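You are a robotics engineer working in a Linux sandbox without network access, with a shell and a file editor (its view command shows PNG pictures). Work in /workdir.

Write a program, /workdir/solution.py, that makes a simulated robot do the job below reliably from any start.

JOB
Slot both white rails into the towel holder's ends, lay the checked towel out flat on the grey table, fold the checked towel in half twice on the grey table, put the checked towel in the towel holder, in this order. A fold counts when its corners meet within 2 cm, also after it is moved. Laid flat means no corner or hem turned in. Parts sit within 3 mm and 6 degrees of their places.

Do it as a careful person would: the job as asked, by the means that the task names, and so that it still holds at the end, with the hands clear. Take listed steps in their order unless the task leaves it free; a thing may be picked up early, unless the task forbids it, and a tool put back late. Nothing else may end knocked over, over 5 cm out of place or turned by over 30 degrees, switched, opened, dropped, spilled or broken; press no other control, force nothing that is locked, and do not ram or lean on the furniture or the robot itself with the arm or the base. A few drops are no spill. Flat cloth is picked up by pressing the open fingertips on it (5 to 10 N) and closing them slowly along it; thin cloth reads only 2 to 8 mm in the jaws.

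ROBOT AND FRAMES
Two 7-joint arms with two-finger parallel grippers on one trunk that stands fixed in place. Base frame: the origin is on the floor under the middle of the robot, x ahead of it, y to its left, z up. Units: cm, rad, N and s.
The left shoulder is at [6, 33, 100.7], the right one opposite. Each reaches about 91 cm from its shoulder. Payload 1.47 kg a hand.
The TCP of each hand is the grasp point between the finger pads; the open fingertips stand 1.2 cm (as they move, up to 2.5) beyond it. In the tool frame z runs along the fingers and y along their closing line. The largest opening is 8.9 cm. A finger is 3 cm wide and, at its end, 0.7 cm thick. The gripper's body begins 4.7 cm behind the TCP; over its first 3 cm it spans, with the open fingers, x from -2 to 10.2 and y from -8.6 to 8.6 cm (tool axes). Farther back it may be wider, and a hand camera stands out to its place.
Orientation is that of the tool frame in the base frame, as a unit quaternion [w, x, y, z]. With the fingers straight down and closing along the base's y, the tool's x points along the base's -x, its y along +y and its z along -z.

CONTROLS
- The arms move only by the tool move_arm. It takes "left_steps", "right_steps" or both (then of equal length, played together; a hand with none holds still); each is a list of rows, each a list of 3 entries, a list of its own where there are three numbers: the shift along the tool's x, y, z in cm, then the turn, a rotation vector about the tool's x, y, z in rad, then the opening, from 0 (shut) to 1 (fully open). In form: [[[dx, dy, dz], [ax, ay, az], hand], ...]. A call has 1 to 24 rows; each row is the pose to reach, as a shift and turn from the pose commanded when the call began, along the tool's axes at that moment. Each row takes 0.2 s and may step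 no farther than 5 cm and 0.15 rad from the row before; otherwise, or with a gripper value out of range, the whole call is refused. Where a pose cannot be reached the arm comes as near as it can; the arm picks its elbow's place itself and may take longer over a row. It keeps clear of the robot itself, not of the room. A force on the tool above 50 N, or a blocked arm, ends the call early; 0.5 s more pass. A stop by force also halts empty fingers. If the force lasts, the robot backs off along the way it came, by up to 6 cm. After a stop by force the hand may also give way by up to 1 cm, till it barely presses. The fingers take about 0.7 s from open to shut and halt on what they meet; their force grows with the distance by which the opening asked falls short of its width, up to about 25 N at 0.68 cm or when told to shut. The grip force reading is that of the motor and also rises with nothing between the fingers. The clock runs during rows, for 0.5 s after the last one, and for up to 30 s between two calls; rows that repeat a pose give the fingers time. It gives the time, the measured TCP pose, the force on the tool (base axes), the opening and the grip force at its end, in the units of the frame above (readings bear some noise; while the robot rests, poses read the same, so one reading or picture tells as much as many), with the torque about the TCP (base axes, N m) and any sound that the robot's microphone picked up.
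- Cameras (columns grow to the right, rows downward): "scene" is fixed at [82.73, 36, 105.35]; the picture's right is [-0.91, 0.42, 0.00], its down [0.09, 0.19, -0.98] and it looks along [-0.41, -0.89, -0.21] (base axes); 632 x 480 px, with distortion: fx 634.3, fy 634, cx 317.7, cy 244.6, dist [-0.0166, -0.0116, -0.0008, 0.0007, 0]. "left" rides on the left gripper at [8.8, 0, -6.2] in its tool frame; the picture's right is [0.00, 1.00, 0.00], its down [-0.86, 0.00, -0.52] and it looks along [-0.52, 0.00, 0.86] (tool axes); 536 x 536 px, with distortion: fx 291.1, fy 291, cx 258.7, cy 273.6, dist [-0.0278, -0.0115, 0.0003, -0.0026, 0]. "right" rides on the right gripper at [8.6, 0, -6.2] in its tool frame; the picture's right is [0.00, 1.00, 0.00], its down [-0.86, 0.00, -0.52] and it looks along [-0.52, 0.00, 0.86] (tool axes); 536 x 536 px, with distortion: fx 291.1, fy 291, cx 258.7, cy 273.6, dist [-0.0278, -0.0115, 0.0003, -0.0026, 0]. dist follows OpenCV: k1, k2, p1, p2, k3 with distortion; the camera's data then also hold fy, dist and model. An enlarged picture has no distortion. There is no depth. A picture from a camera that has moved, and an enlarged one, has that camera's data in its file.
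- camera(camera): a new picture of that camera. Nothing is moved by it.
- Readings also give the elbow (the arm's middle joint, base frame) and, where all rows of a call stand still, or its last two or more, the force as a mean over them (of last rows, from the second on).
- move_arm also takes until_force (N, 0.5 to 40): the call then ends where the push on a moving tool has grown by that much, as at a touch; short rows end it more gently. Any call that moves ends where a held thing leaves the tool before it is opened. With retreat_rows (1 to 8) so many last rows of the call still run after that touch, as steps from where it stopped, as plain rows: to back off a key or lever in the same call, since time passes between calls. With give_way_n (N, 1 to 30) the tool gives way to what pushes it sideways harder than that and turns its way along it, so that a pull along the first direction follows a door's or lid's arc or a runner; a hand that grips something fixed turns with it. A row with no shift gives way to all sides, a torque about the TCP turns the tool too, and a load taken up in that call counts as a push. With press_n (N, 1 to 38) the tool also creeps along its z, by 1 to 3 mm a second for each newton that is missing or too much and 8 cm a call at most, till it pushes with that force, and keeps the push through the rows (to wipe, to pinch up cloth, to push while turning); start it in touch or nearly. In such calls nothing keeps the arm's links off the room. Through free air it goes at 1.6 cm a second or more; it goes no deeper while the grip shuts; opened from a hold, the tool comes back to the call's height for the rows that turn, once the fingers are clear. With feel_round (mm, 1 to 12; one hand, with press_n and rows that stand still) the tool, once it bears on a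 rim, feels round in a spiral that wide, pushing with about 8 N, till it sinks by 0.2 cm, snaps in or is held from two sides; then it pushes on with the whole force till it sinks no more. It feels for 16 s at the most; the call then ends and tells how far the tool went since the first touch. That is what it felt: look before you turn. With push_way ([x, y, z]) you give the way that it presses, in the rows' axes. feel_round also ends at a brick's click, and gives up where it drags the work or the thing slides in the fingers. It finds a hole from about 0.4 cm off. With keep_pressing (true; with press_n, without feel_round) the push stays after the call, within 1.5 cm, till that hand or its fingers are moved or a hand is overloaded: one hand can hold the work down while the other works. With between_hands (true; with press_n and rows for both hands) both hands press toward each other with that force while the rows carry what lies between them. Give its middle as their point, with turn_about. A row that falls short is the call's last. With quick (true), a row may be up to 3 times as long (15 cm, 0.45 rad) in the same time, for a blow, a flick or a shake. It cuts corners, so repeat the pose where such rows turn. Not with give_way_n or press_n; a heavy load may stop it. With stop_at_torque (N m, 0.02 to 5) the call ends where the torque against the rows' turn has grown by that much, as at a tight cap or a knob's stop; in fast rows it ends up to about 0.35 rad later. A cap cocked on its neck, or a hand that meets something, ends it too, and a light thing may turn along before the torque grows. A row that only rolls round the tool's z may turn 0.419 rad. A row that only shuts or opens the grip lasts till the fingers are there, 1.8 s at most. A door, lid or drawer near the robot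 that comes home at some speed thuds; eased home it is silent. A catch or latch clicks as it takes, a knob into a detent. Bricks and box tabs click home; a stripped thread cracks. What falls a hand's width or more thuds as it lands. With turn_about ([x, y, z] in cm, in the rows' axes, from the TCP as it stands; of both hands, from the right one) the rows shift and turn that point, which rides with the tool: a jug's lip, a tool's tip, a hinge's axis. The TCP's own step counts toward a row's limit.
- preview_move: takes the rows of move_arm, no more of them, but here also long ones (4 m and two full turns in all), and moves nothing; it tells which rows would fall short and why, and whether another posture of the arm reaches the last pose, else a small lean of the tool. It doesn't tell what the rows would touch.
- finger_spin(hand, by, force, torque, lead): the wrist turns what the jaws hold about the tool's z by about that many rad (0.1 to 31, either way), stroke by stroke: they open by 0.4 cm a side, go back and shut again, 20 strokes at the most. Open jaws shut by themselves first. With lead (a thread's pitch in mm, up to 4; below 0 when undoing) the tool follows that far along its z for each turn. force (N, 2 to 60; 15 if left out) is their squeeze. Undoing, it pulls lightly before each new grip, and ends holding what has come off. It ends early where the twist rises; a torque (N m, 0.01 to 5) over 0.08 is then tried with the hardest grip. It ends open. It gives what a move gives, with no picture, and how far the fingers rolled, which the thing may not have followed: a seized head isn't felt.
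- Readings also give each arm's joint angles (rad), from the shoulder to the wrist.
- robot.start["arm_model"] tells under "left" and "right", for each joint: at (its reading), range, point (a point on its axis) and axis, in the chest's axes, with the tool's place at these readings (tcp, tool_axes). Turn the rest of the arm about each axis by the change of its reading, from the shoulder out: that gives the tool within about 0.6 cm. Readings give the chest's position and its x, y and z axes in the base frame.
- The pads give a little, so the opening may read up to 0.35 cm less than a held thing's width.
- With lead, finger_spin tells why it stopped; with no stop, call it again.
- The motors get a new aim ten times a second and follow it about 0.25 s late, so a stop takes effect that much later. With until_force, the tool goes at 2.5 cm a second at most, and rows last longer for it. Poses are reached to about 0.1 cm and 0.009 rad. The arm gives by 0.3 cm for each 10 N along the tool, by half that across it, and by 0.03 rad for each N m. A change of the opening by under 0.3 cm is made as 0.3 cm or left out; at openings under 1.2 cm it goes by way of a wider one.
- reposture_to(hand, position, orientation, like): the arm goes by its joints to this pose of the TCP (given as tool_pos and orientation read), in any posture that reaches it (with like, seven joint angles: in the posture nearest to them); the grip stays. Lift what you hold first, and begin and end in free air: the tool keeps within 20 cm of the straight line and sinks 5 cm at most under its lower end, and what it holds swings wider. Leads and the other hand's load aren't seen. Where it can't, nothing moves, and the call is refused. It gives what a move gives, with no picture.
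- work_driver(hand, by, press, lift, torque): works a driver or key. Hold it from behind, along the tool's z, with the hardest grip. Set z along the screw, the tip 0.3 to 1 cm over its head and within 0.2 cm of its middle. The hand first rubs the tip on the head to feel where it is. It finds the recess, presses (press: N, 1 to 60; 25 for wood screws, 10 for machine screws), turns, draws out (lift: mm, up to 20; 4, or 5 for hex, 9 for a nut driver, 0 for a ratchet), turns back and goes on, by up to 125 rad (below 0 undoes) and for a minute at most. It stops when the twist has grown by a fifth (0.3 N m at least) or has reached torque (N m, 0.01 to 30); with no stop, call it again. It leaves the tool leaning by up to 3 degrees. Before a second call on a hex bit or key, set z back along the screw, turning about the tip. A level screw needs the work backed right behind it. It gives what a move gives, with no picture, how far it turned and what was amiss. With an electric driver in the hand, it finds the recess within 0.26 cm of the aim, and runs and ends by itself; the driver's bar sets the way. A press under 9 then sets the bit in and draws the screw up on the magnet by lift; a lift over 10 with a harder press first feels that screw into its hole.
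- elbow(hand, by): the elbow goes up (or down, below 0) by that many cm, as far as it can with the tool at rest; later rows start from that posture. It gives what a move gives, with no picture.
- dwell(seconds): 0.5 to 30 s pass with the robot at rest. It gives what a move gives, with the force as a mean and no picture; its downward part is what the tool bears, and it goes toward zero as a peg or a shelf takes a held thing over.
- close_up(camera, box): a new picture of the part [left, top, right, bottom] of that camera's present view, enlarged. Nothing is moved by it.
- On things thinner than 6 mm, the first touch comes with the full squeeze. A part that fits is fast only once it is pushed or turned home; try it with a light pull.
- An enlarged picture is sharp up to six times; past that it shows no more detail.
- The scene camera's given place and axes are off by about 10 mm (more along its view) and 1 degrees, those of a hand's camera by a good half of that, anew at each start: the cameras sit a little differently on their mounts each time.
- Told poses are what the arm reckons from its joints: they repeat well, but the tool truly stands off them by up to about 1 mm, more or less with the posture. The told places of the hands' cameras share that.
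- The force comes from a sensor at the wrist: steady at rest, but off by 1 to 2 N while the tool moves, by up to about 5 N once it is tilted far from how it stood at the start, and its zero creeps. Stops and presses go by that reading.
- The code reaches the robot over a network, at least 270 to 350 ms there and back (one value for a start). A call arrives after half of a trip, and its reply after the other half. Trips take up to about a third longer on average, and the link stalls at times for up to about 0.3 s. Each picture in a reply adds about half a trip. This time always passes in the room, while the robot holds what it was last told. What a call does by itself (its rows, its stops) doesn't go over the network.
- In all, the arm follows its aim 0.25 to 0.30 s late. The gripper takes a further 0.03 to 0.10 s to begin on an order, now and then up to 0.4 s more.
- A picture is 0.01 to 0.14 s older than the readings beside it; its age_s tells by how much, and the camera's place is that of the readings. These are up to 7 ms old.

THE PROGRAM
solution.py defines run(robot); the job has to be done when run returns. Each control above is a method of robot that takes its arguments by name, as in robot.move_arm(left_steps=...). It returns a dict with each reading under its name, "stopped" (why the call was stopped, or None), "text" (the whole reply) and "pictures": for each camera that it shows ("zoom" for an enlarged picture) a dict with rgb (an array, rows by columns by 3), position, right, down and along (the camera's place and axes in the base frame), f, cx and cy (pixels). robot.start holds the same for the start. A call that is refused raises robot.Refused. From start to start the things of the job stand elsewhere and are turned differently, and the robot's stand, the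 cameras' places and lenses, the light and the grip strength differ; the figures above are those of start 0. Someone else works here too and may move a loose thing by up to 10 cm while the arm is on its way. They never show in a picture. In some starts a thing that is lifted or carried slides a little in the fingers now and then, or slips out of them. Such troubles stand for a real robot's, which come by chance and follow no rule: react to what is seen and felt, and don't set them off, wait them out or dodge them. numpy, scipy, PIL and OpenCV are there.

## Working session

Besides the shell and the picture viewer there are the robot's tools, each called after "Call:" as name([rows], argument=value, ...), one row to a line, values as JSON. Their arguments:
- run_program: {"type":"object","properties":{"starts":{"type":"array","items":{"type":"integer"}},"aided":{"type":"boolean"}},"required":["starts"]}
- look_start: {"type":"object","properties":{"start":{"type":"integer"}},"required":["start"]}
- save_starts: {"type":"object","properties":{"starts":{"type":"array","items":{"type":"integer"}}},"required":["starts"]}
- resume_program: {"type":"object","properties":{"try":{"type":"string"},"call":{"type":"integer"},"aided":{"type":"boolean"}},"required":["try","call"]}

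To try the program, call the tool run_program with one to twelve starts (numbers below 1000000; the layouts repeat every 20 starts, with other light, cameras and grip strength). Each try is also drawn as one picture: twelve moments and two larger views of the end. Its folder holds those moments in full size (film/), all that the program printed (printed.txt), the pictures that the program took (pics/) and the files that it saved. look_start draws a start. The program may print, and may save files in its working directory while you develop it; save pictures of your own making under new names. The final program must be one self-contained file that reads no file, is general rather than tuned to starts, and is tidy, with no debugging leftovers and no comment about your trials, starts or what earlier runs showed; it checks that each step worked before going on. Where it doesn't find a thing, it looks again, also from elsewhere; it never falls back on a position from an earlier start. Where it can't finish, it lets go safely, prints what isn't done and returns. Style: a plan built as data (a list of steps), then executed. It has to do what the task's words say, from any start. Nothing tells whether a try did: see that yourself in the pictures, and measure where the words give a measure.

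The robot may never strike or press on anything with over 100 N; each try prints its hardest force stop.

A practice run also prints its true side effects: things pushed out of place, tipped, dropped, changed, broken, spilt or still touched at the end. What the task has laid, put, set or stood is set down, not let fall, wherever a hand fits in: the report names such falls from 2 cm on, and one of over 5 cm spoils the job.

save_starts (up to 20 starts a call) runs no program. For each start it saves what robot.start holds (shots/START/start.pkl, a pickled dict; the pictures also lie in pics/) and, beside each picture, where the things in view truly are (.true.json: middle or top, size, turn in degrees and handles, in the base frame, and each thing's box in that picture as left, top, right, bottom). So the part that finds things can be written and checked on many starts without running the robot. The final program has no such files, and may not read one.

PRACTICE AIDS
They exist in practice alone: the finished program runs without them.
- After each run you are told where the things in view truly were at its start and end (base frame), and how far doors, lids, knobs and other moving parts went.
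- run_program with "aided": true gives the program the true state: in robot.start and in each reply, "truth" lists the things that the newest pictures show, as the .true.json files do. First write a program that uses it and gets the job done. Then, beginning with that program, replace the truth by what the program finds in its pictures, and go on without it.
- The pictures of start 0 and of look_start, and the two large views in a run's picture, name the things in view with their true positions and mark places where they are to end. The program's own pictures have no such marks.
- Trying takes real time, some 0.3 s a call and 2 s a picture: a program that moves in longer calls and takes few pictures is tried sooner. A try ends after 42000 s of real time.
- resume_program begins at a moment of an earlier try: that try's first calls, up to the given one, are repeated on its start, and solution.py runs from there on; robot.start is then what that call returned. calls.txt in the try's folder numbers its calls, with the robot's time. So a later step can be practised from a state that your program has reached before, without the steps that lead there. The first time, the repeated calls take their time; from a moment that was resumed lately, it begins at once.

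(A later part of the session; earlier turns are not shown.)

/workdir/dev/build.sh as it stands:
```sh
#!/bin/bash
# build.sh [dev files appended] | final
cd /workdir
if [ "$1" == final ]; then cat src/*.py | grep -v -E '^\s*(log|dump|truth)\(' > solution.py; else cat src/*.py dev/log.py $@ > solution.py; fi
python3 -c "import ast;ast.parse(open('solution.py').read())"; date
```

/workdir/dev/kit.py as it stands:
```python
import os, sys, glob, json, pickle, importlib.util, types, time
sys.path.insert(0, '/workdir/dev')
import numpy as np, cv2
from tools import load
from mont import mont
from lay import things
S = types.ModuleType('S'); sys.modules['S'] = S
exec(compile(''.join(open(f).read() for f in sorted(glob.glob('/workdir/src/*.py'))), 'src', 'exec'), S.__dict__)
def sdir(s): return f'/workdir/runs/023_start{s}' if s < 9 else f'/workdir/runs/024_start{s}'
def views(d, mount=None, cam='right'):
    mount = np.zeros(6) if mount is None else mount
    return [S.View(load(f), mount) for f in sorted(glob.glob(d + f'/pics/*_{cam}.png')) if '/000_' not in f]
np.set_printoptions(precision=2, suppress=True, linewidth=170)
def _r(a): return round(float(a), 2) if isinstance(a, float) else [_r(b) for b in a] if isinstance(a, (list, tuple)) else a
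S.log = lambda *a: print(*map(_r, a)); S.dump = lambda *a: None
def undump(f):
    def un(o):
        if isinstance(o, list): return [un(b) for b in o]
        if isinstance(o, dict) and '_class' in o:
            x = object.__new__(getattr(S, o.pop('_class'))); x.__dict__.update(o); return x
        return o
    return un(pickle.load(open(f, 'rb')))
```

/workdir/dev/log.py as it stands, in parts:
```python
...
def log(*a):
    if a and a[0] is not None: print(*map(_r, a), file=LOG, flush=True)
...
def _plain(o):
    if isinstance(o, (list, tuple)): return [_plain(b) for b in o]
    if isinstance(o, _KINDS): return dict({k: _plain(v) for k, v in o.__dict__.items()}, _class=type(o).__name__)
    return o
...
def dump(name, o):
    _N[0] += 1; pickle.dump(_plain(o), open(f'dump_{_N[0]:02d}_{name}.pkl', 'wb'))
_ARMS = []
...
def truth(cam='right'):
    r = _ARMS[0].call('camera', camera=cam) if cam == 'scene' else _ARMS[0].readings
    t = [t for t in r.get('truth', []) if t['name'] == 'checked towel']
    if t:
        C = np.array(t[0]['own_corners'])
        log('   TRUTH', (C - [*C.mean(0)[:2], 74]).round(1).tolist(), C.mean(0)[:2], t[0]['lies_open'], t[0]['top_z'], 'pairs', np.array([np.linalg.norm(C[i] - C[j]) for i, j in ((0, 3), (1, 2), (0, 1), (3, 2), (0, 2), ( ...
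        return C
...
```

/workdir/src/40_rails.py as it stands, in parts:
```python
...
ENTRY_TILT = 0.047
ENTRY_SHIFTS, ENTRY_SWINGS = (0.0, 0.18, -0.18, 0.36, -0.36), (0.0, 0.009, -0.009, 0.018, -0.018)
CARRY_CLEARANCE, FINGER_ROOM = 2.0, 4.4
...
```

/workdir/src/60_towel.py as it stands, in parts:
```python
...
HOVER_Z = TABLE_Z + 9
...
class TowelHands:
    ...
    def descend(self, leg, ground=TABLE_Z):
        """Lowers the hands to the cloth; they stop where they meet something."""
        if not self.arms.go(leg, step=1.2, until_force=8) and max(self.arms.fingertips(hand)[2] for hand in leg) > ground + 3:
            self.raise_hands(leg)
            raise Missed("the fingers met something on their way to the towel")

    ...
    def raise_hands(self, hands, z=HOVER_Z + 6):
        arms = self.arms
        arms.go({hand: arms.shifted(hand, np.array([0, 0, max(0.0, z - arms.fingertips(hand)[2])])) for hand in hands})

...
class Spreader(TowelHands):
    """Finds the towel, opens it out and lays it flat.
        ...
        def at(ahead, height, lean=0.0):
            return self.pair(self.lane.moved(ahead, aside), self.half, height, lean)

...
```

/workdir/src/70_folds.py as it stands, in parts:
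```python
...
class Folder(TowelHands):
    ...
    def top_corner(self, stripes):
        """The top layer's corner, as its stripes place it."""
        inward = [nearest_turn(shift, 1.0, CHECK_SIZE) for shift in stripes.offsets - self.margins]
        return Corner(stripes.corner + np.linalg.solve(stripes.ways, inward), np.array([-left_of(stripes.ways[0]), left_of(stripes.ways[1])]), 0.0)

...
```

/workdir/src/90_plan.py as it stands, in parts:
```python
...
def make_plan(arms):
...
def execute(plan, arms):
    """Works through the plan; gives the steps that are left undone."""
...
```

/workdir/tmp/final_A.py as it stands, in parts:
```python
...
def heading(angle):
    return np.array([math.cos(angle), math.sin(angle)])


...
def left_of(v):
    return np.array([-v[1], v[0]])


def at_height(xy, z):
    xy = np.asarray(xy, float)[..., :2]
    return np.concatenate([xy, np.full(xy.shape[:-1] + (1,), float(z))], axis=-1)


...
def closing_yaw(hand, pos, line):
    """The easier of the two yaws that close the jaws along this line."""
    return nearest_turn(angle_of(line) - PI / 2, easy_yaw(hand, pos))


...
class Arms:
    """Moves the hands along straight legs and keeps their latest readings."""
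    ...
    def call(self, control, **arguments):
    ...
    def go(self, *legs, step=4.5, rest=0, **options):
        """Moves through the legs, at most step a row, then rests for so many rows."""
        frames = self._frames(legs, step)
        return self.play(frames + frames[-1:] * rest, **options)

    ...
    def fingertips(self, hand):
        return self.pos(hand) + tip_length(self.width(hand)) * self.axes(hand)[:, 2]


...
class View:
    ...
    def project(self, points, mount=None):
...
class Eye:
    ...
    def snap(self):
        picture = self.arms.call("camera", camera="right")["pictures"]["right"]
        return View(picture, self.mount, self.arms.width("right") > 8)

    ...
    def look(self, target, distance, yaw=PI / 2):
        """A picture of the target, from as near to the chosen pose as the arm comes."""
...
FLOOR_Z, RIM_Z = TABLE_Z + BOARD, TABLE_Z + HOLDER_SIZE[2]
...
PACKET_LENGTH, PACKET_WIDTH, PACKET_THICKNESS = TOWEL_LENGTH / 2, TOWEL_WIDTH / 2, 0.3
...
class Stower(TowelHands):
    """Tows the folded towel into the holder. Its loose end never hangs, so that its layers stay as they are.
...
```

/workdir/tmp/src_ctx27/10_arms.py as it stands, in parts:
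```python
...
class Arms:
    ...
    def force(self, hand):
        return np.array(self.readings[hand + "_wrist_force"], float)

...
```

```bash
cd /workdir; sed -i 's/(0.0, 0.18, -0.18, 0.36, -0.36)/(0.0, 0.15, -0.15, 0.32, -0.32)/' src/40_rails.py; cat dev/log.py; sed -n 1,200p dev/mock.py | head -120
```

```text
import pickle
LOG = open('log.txt', 'w')
np.set_printoptions(precision=2, suppress=True, linewidth=250, legacy='1.25')
def _r(a): return round(a, 2) if isinstance(a, float) else [_r(b) for b in a] if isinstance(a, (list, tuple)) else a
def log(*a):
    if a and a[0] is not None: print(*map(_r, a), file=LOG, flush=True)
_N = [0]
_KINDS = (View, Body, Spot, Table, Chart, Corner)
def _plain(o):
    if isinstance(o, (list, tuple)): return [_plain(b) for b in o]
    if isinstance(o, _KINDS): return dict({k: _plain(v) for k, v in o.__dict__.items()}, _class=type(o).__name__)
    return o
def _unplain(o):
    if isinstance(o, list): return [_unplain(b) for b in o]
    if isinstance(o, dict) and '_class' in o:
        x = object.__new__(globals()[o['_class']]); x.__dict__.update({k: _unplain(v) for k, v in o.items() if k != '_class'}); return x
    return o
def dump(name, o):
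    _N[0] += 1; pickle.dump(_plain(o), open(f'dump_{_N[0]:02d}_{name}.pkl', 'wb'))
_ARMS = []
_STATE = ['mount', 'holder', 'held', 'filled', 'table', 'lane', 'where', 'hems', 'hem_near', 'strung_out', 'trail', 'landing', 'packet', 'crease', 'half', 'flap', 'turns', 'way', 'margins', 'shear', 'top_corner']
def keep(*things): _ARMS[:] = things
def begin(step):
    t = _ARMS[0].readings['t']
    log('STEP', step.name, t)
    pickle.dump([{k: _plain(v) for k, v in x.__dict__.items() if k in _STATE} for x in _ARMS[1:]], open(f'state_{t:06.1f}.pkl', 'wb'))
def restore(state):
    for x, d in zip(_ARMS[1:], state): x.__dict__.update({k: _unplain(v) for k, v in d.items()})
def truth(cam='right'):
    r = _ARMS[0].call('camera', camera=cam) if cam == 'scene' else _ARMS[0].readings
    t = [t for t in r.get('truth', []) if t['name'] == 'checked towel']
    if t:
        C = np.array(t[0]['own_corners'])
        log('   TRUTH', (C - [*C.mean(0)[:2], 74]).round(1).tolist(), C.mean(0)[:2], t[0]['lies_open'], t[0]['top_z'], 'pairs', np.array([np.linalg.norm(C[i] - C[j]) for i, j in ((0, 3), (1, 2), (0, 1), (3, 2), (0, 2), (1, 3))]).round(1))
        return C
_SCENE = []
def peek(point, w=60, tag=''):
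    arms = _ARMS[0]
    if not _SCENE: _SCENE.append(View(arms.call('camera', camera='scene')['pictures']['scene'], np.zeros(6)))
    u, v = _SCENE[0].project(np.asarray(point, float)[None])[0]
    u, v = np.clip(u, w, 631 - w), np.clip(v, w * .75, 479 - w * .75)
    r = arms.call('close_up', camera='scene', box=[int(u - w), int(v - w * .75), int(u + w), int(v + w * .75)])
    log('peek', tag, r.get('t', arms.readings['t']))
def shot(hand, tag=''):
    _ARMS[0].call('close_up', camera=hand, box=[149, 197, 369, 417]); log('shot', tag, hand, _ARMS[0].readings['t'], _ARMS[0].fingertips(hand), _ARMS[0].width(hand))
Arms.force = lambda self, hand: np.array(self.readings[hand + "_wrist_force"], float)
"""Kinematics-only dry run of the towel steps: python3 mock.py RUN..."""
from kit import *
from scipy.spatial.transform import Rotation as R
from dataclasses import replace
import math
S.shot=S.peek=S.truth=lambda *a:None; S.keep=lambda *a:None
S.Arms.force=lambda s,h:np.zeros(3)
V='-v' in sys.argv
if not V: S.log=lambda *a:None
class Robot:
    class Refused(Exception): pass
    def __init__(s):
        s.p={'left':np.array([28.,38,108]),'right':np.array([21.,-66,108])}; s.a={h:S.orientation(math.pi) for h in s.p}; s.w={h:8.89 for h in s.p}; s.t=0; s.span=50; s.notes=[]
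        s.start=s.reply()
    def reply(s,stopped=None):
        r=dict(t=s.t,stopped=stopped,text='')
        for h in s.p:
            x,y,z,w=R.from_matrix(s.a[h]).as_quat(); aim=S.Aim.of(s.p[h],s.a[h])
            roll=S.nearest_turn(aim.yaw-S.easy_yaw(h,s.p[h]),0,2*math.pi)*(1 if h=='left' else -1)
            r.update({h+'_tool_pos':s.p[h].tolist(),h+'_orientation':[w,x,y,z],h+'_gripper_width':max(s.w[h],.5),h+'_wrist_force':[0,0,0],h+'_joint angles':S.PLAIN_POSTURE[h][:6]+[roll]})
        return r
    def move_arm(s,quick=False,**k):
        p0={h:s.p[h].copy() for h in s.p}; a0=dict(s.a); n=max(len(k.get(h+'_steps',[])) for h in s.p); assert n<=24
        for i in range(n):
            for h in s.p:
                if h+'_steps' not in k: continue
                d,r,g=k[h+'_steps'][i]; p=p0[h]+a0[h]@d; a=a0[h]@R.from_rotvec(r).as_matrix(); m=3 if quick else 1
                assert np.linalg.norm(p-s.p[h])<=5*m and R.from_matrix(a.T@s.a[h]).magnitude()<=.15*m,('row',i,h,p-s.p[h],R.from_matrix(a.T@s.a[h]).magnitude())
                s.p[h],s.a[h],s.w[h]=p,a,g*8.89
                if S.stretch(h,p,a)>64.9: s.notes.append(f'{h} stretched {p.round()}')
                tw=abs(S.nearest_turn(S.Aim.of(p,a).yaw-S.easy_yaw(h,p),0,2*math.pi))
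                if tw>2.5: s.notes.append(f'{h} twist {tw:.1f}')
            s.t+=.2
            if k.get('until_force')==4 and 'left_steps' in k and np.linalg.norm(s.p['left']-s.p['right'])>s.span: return s.reply('force')
        s.t+=.9
        return s.reply()
    def dwell(s,seconds): s.t+=seconds; return s.reply()
    def preview_move(s,**k): return {'every row is in reach':1}
    def reposture_to(s,**k): return s.reply()
class Fake:
    def __init__(s,spot,l,w): s.spot=spot; s.c=S.rectangle(spot.centre,spot.angle,l,w); s.centre=spot.centre; s.l=l
    def quadrangle(s): return s.c,0
    def hem_toward(s,way): return s.spot.moved(s.l/2)
    def gap_to(s,p): return 0
    def stripes(s,a): return types.SimpleNamespace(offsets=np.zeros(2))
def un(o):
    if isinstance(o,list): return [un(b) for b in o]
    if isinstance(o,dict) and '_class' in o:
        x=object.__new__(getattr(S,o['_class'])); x.__dict__.update({k:un(v) for k,v in o.items() if k!='_class'}); return x
    return o
def corner(p,a): return S.Corner(p,np.array([S.heading(a-math.pi/4),S.heading(a+math.pi/4)]),.3)
PLOTS=[]
for run in [a for a in sys.argv[1:] if a[0]!='-']:
    st=pickle.load(open(sorted(glob.glob(f'/workdir/runs/{run}/state_*'))[-1],'rb'))
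    if st[2]['table'] is None: continue
    rb=Robot(); arms=S.Arms(rb); eye=S.Eye(arms); work=S.HolderWork(arms,eye); sp=S.Spreader(arms,eye); fo=S.Folder(arms,sp); so=S.Stower(arms,fo,work)
    work.holder=sp.holder=un(st[1]['holder']); sp.table=un(st[2]['table']); sp.lane=lane=next(sp.table.spots(*S.LANE))
    print(run,'lane',lane.centre,round(math.degrees(lane.angle)),'edge',sp.table.edge)
    def do(name,f):
        t=rb.t; f()
        if rb.notes or V: print('  ',name,round(rb.t-t),sorted(set(rb.notes))[:3]); rb.notes.clear()
    do('corner',lambda:sp.pinch_corner('left',lambda:[corner(lane.at(5,8),-2.5)],''))
    sp.glance=lambda p,h:types.SimpleNamespace(tip_toward=lambda w:corner(p-[0,3],1.2),corners=lambda:[corner(p+[-2,5],3.1)])
    do('diagonal',sp.take_diagonal)
    old=sp.lay_flaps
    def lf(*s): old(*s); rb.span=26
    sp.lay_flaps=lf
    sp.hem_near='-m' in sys.argv; do('hem',sp.take_hem); do('back',sp.lay_back)
    do('drag',lambda:sp.drag(lane.moved(15),12.5,-8))
    sp.cloth=Fake(lane.moved(sp.farthest(12.5,73)-29),46.5,33.2); do('turn',sp.turn_over); do('relay',sp.relay); do('smooth',lambda:sp.drag(S.Spot(sp.where,lane.angle).moved(22),14,max(4,-lane.locate(sp.where)[0]))); print('   lies at',np.round(lane.locate(sp.where),1),end='')
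    sp.cloth=Fake(S.Spot(sp.where,lane.angle),46.5,33.2); arms.go(S.PARKED); sp.cloth.gap_to=lambda p:1; do('flick',sp.turn_out_corners); arms.go(S.PARKED); print('  near corners',[round(min(math.dist(c,S.SHOULDER[h][:2]) for h in S.HANDS)) for c in sp.cloth.c],end='')
    do('pinch1',fo.pinch_single); do('fold1',lambda:fo.fold(S.FIRST_FOLD)); print('  L1',fo.packet.centre,round(math.degrees(fo.packet.angle)),end='')
    sp.cloth=Fake(S.Spot(fo.packet.centre,fo.packet.angle+math.pi/2),33.2,23.2); arms.go(S.PARKED)
    do('pinch2',fo.pinch_double); do('fold2',lambda:fo.fold(S.SECOND_FOLD)); print('  L2',fo.packet.centre,round(math.degrees(fo.packet.angle))-90)
    sp.cloth=Fake(fo.packet,23.2,16.6); arms.go(S.PARKED)
    fo.check=lambda o:None; start=fo.packet; do('line',so.line_up); r=so.route; print('   route',round(math.degrees(r.home.angle)),round(r.bend,2),r.gate().centre,'cost',round(so.route_cost(r),1),'room',sp.table.room(S.packet_border(r.gate())).min()); do('scoop',so.scoop); do('tow',so.tow); PLOTS.append((run,work.holder,sp.table,lane,start,r)); arms.holding={'left'}; do('put',sp.put_down); do('park',lambda:S.clear_away(arms))

import maps
ims=[]
for run,holder,table,lane,start,r in PLOTS:
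    im=maps.base(int(run.split('start')[1])%20,table,holder)
    maps.poly(im,S.rectangle(lane.centre,lane.angle,47.5,33.3),(0,160,0)); maps.poly(im,S.packet_border(start),(255,0,255)); maps.poly(im,S.packet_border(r.gate()),(255,0,0))
    cv2.polylines(im,[maps.px([r.gate().at(-7.4)]+[s.centre for s,_,_ in r.tow()])],False,(0,0,255),1); ims.append(im)
while len(ims)%5: ims.append(ims[0]*0)
cv2.imwrite('/workdir/tmp/m.png',np.vstack([np.hstack(ims[i:i+5]) for i in range(0,len(ims),5)]))
```

```bash
cd /workdir; cat src/20_view.py; sed -n 1,175p src/50_cloth.py
```

```text
# ---------------------------------------------------------------- pictures

LENS = np.array([8.6, 0.0, -6.4])
CLEAR_TILT = 0.27
CLEAR_WAY = np.array([-math.sin(CLEAR_TILT), 0.0, math.cos(CLEAR_TILT)])


def tone(colours):
    red, green, blue = np.moveaxis(np.log(colours + 4.0), -1, 0)
    return np.stack([red - green, green - blue, green], axis=-1)


class View:
    """A picture of a hand camera. mount (a turn and a shift in the camera's axes) corrects its stated place."""

    def __init__(self, picture, mount, hand_open=True):
        self.hand_open = hand_open
        self.rgb = np.asarray(picture["rgb"])
        self.mount = mount
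        self.stated_place = np.array(picture["position"], float)
        self.stated_axes = np.array([picture["right"], picture["down"], picture["along"]], float).T
        self.focal = np.array([picture["f"], picture.get("fy", picture["f"])], float)
        self.middle = np.array([picture["cx"], picture["cy"]], float)
        self.dist = np.array(picture.get("dist", np.zeros(5)), float)
        tones = tone(self.rgb[:int(self.middle[1]):4, ::4].astype(np.float32)).reshape(-1, 3)
        pale = tones[(tones[:, 0] < 0.13) & (abs(tones[:, 1] - 0.1) < 0.17) & (tones[:, 2] > 4.4)]
        self.table_tone = np.median(pale if len(pale) else tones, axis=0)

    def pose(self, mount=None):
        mount = self.mount if mount is None else mount
        return (self.stated_place + self.stated_axes @ mount[3:],
                self.stated_axes @ Rotation.from_rotvec(mount[:3]).as_matrix())

    def project(self, points, mount=None):
        place, axes = self.pose(mount)
        local = (points - place) @ axes
        x, y = np.moveaxis(np.clip(local[..., :2] / np.maximum(local[..., 2:], 1e-3), -1.3, 1.3), -1, 0)
        k1, k2, p1, p2, k3 = self.dist
        r2 = x * x + y * y
        scale = 1 + r2 * (k1 + r2 * (k2 + r2 * k3))
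        bent = np.stack([x * scale + 2 * p1 * x * y + p2 * (r2 + 2 * x * x),
                         y * scale + p1 * (r2 + 2 * y * y) + 2 * p2 * x * y], axis=-1)
        return bent * self.focal + self.middle

    def clear(self, pixels):
        """Which pixels lie inside the picture and beside the hand."""
        height, width = self.rgb.shape[:2]
        x, y = np.moveaxis((pixels - self.middle) / self.focal, -1, 0)
        inside = (pixels > 2).all(-1) & (pixels[..., 0] < width - 3) & (pixels[..., 1] < height - 3)
        above, beside = (0.22, abs(x) < 0.27) if self.hand_open else (0.13, (abs(x) < 0.14) | (abs(x) > 0.42))
        return inside & ((y < above) | (beside & (y < 0.62)))

    def colours(self, pixels):
        pixels = pixels.astype(np.float32)
        return cv2.remap(self.rgb.astype(np.float32), pixels[..., 0], pixels[..., 1], cv2.INTER_LINEAR,
                         borderMode=cv2.BORDER_REPLICATE)

    def tones(self, points):
        """Redness, yellowness and lightness against the table at a grid of points, and which are in view."""
        pixels = self.project(points)
        return tone(self.colours(pixels)) - self.table_tone, self.clear(pixels)


class Eye:
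    """The right hand's camera."""

    def __init__(self, arms):
        self.arms = arms
        self.mount = np.zeros(6)

    def snap(self):
        picture = self.arms.call("camera", camera="right")["pictures"]["right"]
        return View(picture, self.mount, self.arms.width("right") > 8)

    @staticmethod
    def aim_at(target, distance, yaw):
        """A pose that has the target amid the clear part of the picture, as steeply as the arm can."""
        for slant in np.arange(0.0, 1.0, 0.05):
            lean = -CLEAR_TILT * heading(yaw) + slant * outward("right", target)
            axes = orientation(yaw, lean)
            pos = np.asarray(target) - axes @ (distance * CLEAR_WAY + LENS)
            if stretch("right", pos, axes) <= WRIST_RANGE:
                break
        return Aim(pos, yaw, FULL_GAP, lean)

    def look(self, target, distance, yaw=PI / 2):
        """A picture of the target, from as near to the chosen pose as the arm comes."""
        leg = {"right": self.aim_at(at_height(target, TABLE_Z), distance, yaw)}
        try:
            self.arms.go(leg, rest=1)
        except OutOfReach:
            self.arms.park(["right"])
            with contextlib.suppress(OutOfReach):
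                self.arms.go(leg, rest=1)
        return self.snap()


class Chart:
    """A square grid over the table, for pictures redrawn as if from straight above. Rows run along x."""

    def __init__(self, centre, half, cell):
        self.cell = cell
        self.origin = np.asarray(centre, float)[:2] - half
        self.size = int(2 * half / cell) + 1
        self.points = self.origin + cell * np.moveaxis(np.indices((self.size, self.size)), 0, -1)

    def draw(self, view, z=TABLE_Z):
        return view.tones(at_height(self.points, z))

    def place(self, pixels):
        """Table coordinates of OpenCV points."""
        return self.origin + self.cell * np.asarray(pixels, float)[..., ::-1]

    def pixel(self, points):
        return ((np.asarray(points, float)[..., :2] - self.origin) / self.cell)[..., ::-1]

    def disc(self, radius):
        size = 2 * max(1, round(radius / self.cell)) + 1
        return cv2.getStructuringElement(cv2.MORPH_ELLIPSE, (size, size))

    def tidy(self, mask, close, clean):
        """The mask with gaps up to one radius closed and specks up to the other removed."""
        mask = cv2.morphologyEx(mask.astype(np.uint8), cv2.MORPH_CLOSE, self.disc(close))
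        return cv2.morphologyEx(mask, cv2.MORPH_OPEN, self.disc(clean)) > 0

    def grown(self, mask, radius):
        return cv2.dilate(mask.astype(np.uint8), self.disc(radius)) > 0

    def patches(self, mask, least_area):
        """The connected parts of a mask, largest first."""
        labels, count = ndimage.label(mask)
        areas = np.bincount(labels.ravel(), minlength=count + 1)[1:] * self.cell**2
        return [labels == k + 1 for k in np.argsort(-areas) if areas[k] >= least_area]

    def box_round(self, mask):
        """Centre, direction of the long side, length and width of the least rectangle round a mask."""
        corners = cv2.boxPoints(cv2.minAreaRect(self.points[mask].astype(np.float32))).astype(float)
        short, long = sorted([corners[1] - corners[0], corners[2] - corners[1]], key=np.linalg.norm)
        return corners.mean(0), angle_of(long), np.linalg.norm(long), np.linalg.norm(short)

    def fill(self, polygon):
        mask = np.zeros((self.size, self.size), np.uint8)
        cv2.fillPoly(mask, [np.int32(np.round(self.pixel(polygon) * 16))], 1, shift=4)
        return mask > 0


# ---------------------------------------------------------------- seeing the towel and the free table

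TOWEL_LENGTH, TOWEL_WIDTH = 47.2, 33.2
CLOTH_Z = TABLE_Z + 0.2
OUTLINE_STEP = 0.15
TRUE_CORNER = 1.5
CHECK_SIZE = 5.93
Stripes = collections.namedtuple("Stripes", "corner ways offsets stray")


def is_yellow(tones):
    return (tones[..., 1] > 0.38) & (tones[..., 1] > 1.9 * tones[..., 0])


def fit_line(points):
    """A point on the line through the points, its direction from the first to the last, and their scatter."""
    middle = points.mean(0)
    _, spread, ways = np.linalg.svd(points - middle, full_matrices=False)
    return middle, ways[0] * math.copysign(1.0, ways[0] @ (points[-1] - points[0])), spread[1] / math.sqrt(len(points))


def crossing(one, other):
    """Where two lines, each a point and a direction, meet."""
    return one[0] + one[1] * ((other[0] - one[0]) @ left_of(other[1])) / (one[1] @ left_of(other[1]) + 1e-9)


def side_lengths(corners):
    return np.linalg.norm(corners - np.roll(corners, -1, 0), axis=1)


@dataclass
class Corner:
    """A pointed place of the towel's outline; its edges lead anticlockwise and clockwise from the tip.

    The lower the flaw, the more it looks like a true corner that lies flat.
    """
    tip: np.ndarray
    edges: np.ndarray
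    flaw: float

    @property
    def inward(self):
        return unit(self.edges.sum(0))


class Cloth:
    """The towel as one picture shows it, taken to lie at height z. Short of x = brink, the ground is the floor."""

    def __init__(self, view, near, brink, z=CLOTH_Z):
        self.chart = chart = Chart(near, 42, 0.14)
        self.tones, seen = chart.draw(view, z)
        self.yellow = is_yellow(self.tones) & seen
        warmth = ndimage.gaussian_filter(self.tones[..., 0] + self.tones[..., 1], 0.7)
        light, share = (ndimage.gaussian_filter(layer, 7) for layer in (self.tones[..., 2] * self.yellow, 1.0 * self.yellow))
        striped = ((warmth > 0.13) & (self.tones[..., 0] < 0.18) & ((self.tones[..., 2] + 0.25) * share > light) &
                   chart.grown(self.yellow, 1.2) & seen & (chart.points[..., 0] > brink + 1))
        mask = (striped | self.yellow) & (warmth > cv2.dilate(warmth, chart.disc(0.3)) / 2)
        patches = chart.patches(chart.tidy(mask, 0.55, 0.15), 25)
        if not patches:
            raise Trouble("the towel is not in sight")
        self.mask = ndimage.binary_fill_holes(patches[0])
        self.area = self.mask.sum() * chart.cell**2
        self.centre = chart.points[self.mask].mean(0)
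        self.unseen = chart.grown(~seen, 0.8)
        self.cut_at = chart.points[self.mask & self.unseen]
        self.outline = self._trace()

    def _trace(self):
        """Evenly spaced points round the towel, anticlockwise."""
        contour = max(cv2.findContours(self.mask.astype(np.uint8), cv2.RETR_EXTERNAL, cv2.CHAIN_APPROX_NONE)[0], key=len)
        points = ndimage.gaussian_filter1d(self.chart.place(contour[:, 0]), 1.2, axis=0, mode="wrap")
        if cv2.contourArea(points.astype(np.float32), oriented=True) < 0:
            points = points[::-1]
        run = np.concatenate([[0], np.cumsum(np.linalg.norm(np.diff(points, axis=0), axis=1))])
        return np.stack([np.interp(np.arange(0, run[-1], OUTLINE_STEP), run, column) for column in points.T], axis=1)

    def at(self, layer, points):
        column, row = np.moveaxis(np.clip(self.chart.pixel(points).round().astype(int), 0, self.chart.size - 1), -1, 0)
        return layer[row, column]

    def corners(self):
        """The pointed places of the outline, the most corner-like first."""
        span = round(2.5 / OUTLINE_STEP)
        before, after = self.outline - np.roll(self.outline, span, 0), np.roll(self.outline, -span, 0) - self.outline
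        turns = np.arctan2(before[:, 0] * after[:, 1] - before[:, 1] * after[:, 0], (before * after).sum(1))
        peaks = np.flatnonzero((turns > 0.7) & (turns == ndimage.maximum_filter1d(turns, 2 * span, mode="wrap")))
        return sorted((self._corner(k) for k in peaks if not self.at(self.unseen, self.outline[k])),
                      key=lambda corner: corner.flaw)

    def _corner(self, index):
        """A true corner is square and sharp, and holds one plain, evenly lit check with a stripe on each side."""
        steps = np.arange(round(0.7 / OUTLINE_STEP), round(5.5 / OUTLINE_STEP))
        lines = [fit_line(self.outline.take(index + side * steps, axis=0, mode="wrap")) for side in (1, -1)]
        edges, tip = np.array([line[1] for line in lines]), self.outline[index]
        bluntness = np.linalg.norm(crossing(*lines) - tip)
        if bluntness < 1.2:
            tip = crossing(*lines)
        grid = tip + np.moveaxis(np.meshgrid(*[np.arange(1.2, 6.7, 0.2)] * 2, indexing="ij"), 0, -1) @ edges
        yellow, light = self.at(self.yellow, grid), self.at(self.tones[..., 2], grid)
        flaws = [abs(edges[0] @ edges[1]) / 0.4, max(line[2] for line in lines) / 0.3, bluntness / 1.5,
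                 (1 - yellow[:12, :12].mean()) / 0.2, light[:12, :12].std() / 0.15,
                 yellow[12:, :12].mean(1).min(), yellow[:12, 12:].mean(0).min()]
        return Corner(tip, edges, float(np.linalg.norm(flaws)))

    def tip_toward(self, way):
        """The most corner-like place at the end of the towel that reaches farthest this way."""
        tip = self.outline[np.argmax(self.outline @ way)]
        for corner in self.corners():
            if (tip - corner.tip) @ way < (6 if corner.flaw < TRUE_CORNER else 1.5):
                return corner
        around = self.chart.points[self.mask]
        inward = angle_of(around[np.linalg.norm(around - tip, axis=1) < 6].mean(0) - tip)
        return Corner(tip, np.array([heading(inward - PI / 4), heading(inward + PI / 4)]), 3.0)

    def side_line(self, start, way, length):
        """The line that fits the outline beside a stretch from start along way, and how far the outline covers that."""
        offsets = self.outline - start
        along = offsets @ way
        near = np.flatnonzero((along > 1) & (along < length) & (abs(offsets @ left_of(way)) < 0.7 + 0.12 * along))
        if len(near) < 10:
            return (start, way, math.inf), 0.0
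        return fit_line(self.outline[near[np.argsort(along[near])]]), len(near) * OUTLINE_STEP

    def hem_toward(self, way):
        """The middle of a hem that lies open this way, facing outward, or None. Its corners may be turned in a little."""
        for corner, side in itertools.product(self.corners(), (1, -1)):
            along = corner.edges[0 if side > 0 else 1]
            if corner.flaw > TRUE_CORNER + 1 or side * left_of(along) @ way > -0.75:
                continue
            (point, along, scatter), covered = self.side_line(corner.tip, along, TOWEL_WIDTH - 6)
            outward = -side * left_of(along)
            start = point + along * ((corner.tip - point) @ along)
            band = (self.outline[abs((self.outline - start) @ outward + 4) < 4] - start) @ along
            first = max(band.min(), -2) if corner.flaw > 1 else 0
            log("hem?", corner.tip, corner.flaw, scatter, covered, band.max() - first)
            if scatter < 0.75 and covered > TOWEL_WIDTH - 12 and -3.5 < band.max() - first - TOWEL_WIDTH < 1.5:
                return Spot(start + along * (first + TOWEL_WIDTH / 2), angle_of(outward))
        return None

    def gap_to(self, point):
        return np.linalg.norm(self.outline - point, axis=1).min()

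    def quadrangle(self):
        """The corners of the four-sided figure that fits the outline, anticlockwise from the start of a long side.

        Also gives how far the outline strays from that figure.
        """
        corners = rectangle(*self.chart.box_round(self.mask))
        for _ in range(3):
            lines = []
            for start, end in zip(corners, np.roll(corners, -1, 0)):
                along = (self.outline - start) @ unit(end - start)
                aside = abs((self.outline - start) @ left_of(unit(end - start)))
                near = (along > 1.5) & (along < np.linalg.norm(end - start) - 1.5) & (aside < 4)
                if near.sum() < 10:
                    return corners, math.inf
                lines.append(fit_line(self.outline[near]))
            corners = np.array([crossing(lines[k - 1], lines[k]) for k in range(4)])
        border = np.concatenate([np.linspace(start, end, 40) for start, end in zip(corners, np.roll(corners, -1, 0))])
        gaps = np.linalg.norm(border[:, None] - self.outline, axis=2)
        return corners, max(gaps.min(1).max(), gaps.min(0).max() - 0.3)

    def stripes(self, ahead):
        """The two sets of stripes near the outline's corner that lies ahead and to the right.

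        Each set has a way that leads inward across it, and an offset from that corner. stray is the white area that is in neither.
        """
        chart, corners, yellowness = self.chart, self.quadrangle()[0], self.tones[..., 1]
        corner = corners[np.argmax(corners @ heading(ahead - PI / 4))]
        near = ~chart.grown(~self.mask, 1.0) & (np.linalg.norm(chart.points - corner, axis=-1) < 19)
        white = chart.points[near & (yellowness < 0.6 * np.median(yellowness[self.mask]))] - corner
        ways, offsets = np.zeros((2, 2)), np.zeros(2)
        for k, inward in enumerate((ahead + PI, ahead + PI / 2)):
            trials = [heading(inward + turn) for turn in np.linspace(-0.12, 0.12, 49)]
            counts = np.array([np.histogram(white @ way % CHECK_SIZE, 120, (0, CHECK_SIZE))[0] for way in trials], float)
```

```bash
cd /workdir; cat > dev/h32.py <<'EOF'
_begin = begin
def begin(step):
    t = _ARMS[0].readings['t']
    if t > 600 and ('a corner' in step.name or 'rail' in step.name): raise SystemError('time')
    if t > 650 and 'flat' in step.name or t > 800 and 'lies folded' not in step.name: raise SystemError('time')
    _begin(step)
_is_flat = Spreader.is_flat
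def is_flat(self):
    if self.arms.readings['t'] > 780: raise SystemError('time')
    return _is_flat(self)
Spreader.is_flat = is_flat
def corner_shot(self, tag, view):
    arms, sp = self.arms, self.spreader
    C = truth()
    u, v = view.project(at_height(sp.top_corner.tip, FLOOR_Z + 0.3)[None])[0]
    u, v = np.clip(u, 46, 489), np.clip(v, 46, 489)
    r = arms.call('close_up', camera='right', box=[int(u - 45), int(v - 45), int(u + 45), int(v + 45)])
    pic = r['pictures']['zoom']
    pickle.dump(dict(tag=tag, pic=pic, view=_plain(view), C=C, packet=_plain(self.folder.packet), top=_plain(sp.top_corner)), open(f'zoom_{arms.readings["t"]:06.1f}_{tag}.pkl', 'wb'))
_check = Stower.check
def looked(self, tag):
    log('CHECK', tag)
    try: _check(self); log('VERDICT ok')
    except Trouble as e: log('VERDICT', repr(e))
    corner_shot(self, tag, self.spreader.eye.snap())
def check(self):
    arms = self.arms
    try:
        looked(self, 'plain')
        p = self.folder.packet
        corner_shot(self, 'oblique', self.spreader.eye.look(p.at(19, -5), 24))
        point = p.at(2.5 - PACKET_LENGTH / 2)
        places = {'right': (point, closing_yaw('right', point, left_of(heading(p.angle))))}
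        arms.go(self.over(places, HOVER_Z, 2.0), rest=1)
        self.descend(self.over(places, FLOOR_Z + 0.8, 2.0))
        arms.go(self.over(places, FLOOR_Z + 0.5, 2.0), rest=5, press_n=9)
        log('patted', arms.fingertips('right'), arms.force('right'))
        self.raise_hands(['right'])
        looked(self, 'patted')
        p = self.folder.packet
        yaw = closing_yaw('right', p.centre, heading(p.angle))
        def over(along, z): return self.over({'right': (p.at(along, -3.5), yaw)}, z, 0.0)
        arms.go(over(2, HOVER_Z), rest=1)
        self.descend(over(2, FLOOR_Z + 0.5))
        arms.go(over(3.5, FLOOR_Z + 0.5), step=0.4)
        log('stroked', arms.fingertips('right'), arms.force('right'))
        self.raise_hands(['right'])
        looked(self, 'stroked')
    except Exception as e: log('LAB FAILED', repr(e))
    raise SystemError('done')
Stower.check = check
def run(robot):
    arms = Arms(robot)
    plan = make_plan(arms)
    try:
        print([s.name for s in execute(plan, arms)])
    except SystemError as e: print(e)
EOF
sed -i 's/sp.turn_out_corners/sp.touch_up/' dev/mock.py; bash dev/build.sh dev/h32.py; python3 dev/undef.py; cd dev; timeout 60 python3 mock.py $(cat all.txt | tr ' ' '\n' | head -2) | tail
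```

```text
undefined set()
unused {'restore', 'shot', 'peek'}
unknown attrs set()
059_start200 lane [ 58.   -10.17] 4 edge 29.0
   lies at [0. 0.]  near corners [78, 40, 30, 77]  L1 [ 51.   -13.17] 28  L2 [ 56.   -10.17] 0
   route -3 1.1 [ 77.77 -28.4 ] cost 3.8 room 4.242640687119285
059_start201 lane [ 49.   -16.36] 4 edge 19.0
   lies at [1. 0.]  near corners [73, 37, 22, 68]  L1 [ 49.   -16.36] 28  L2 [ 56.   -17.36] 0
   route -12 0.8 [ 76.29 -41.66] cost 2.0 room 0.5
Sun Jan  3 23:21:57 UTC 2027
```

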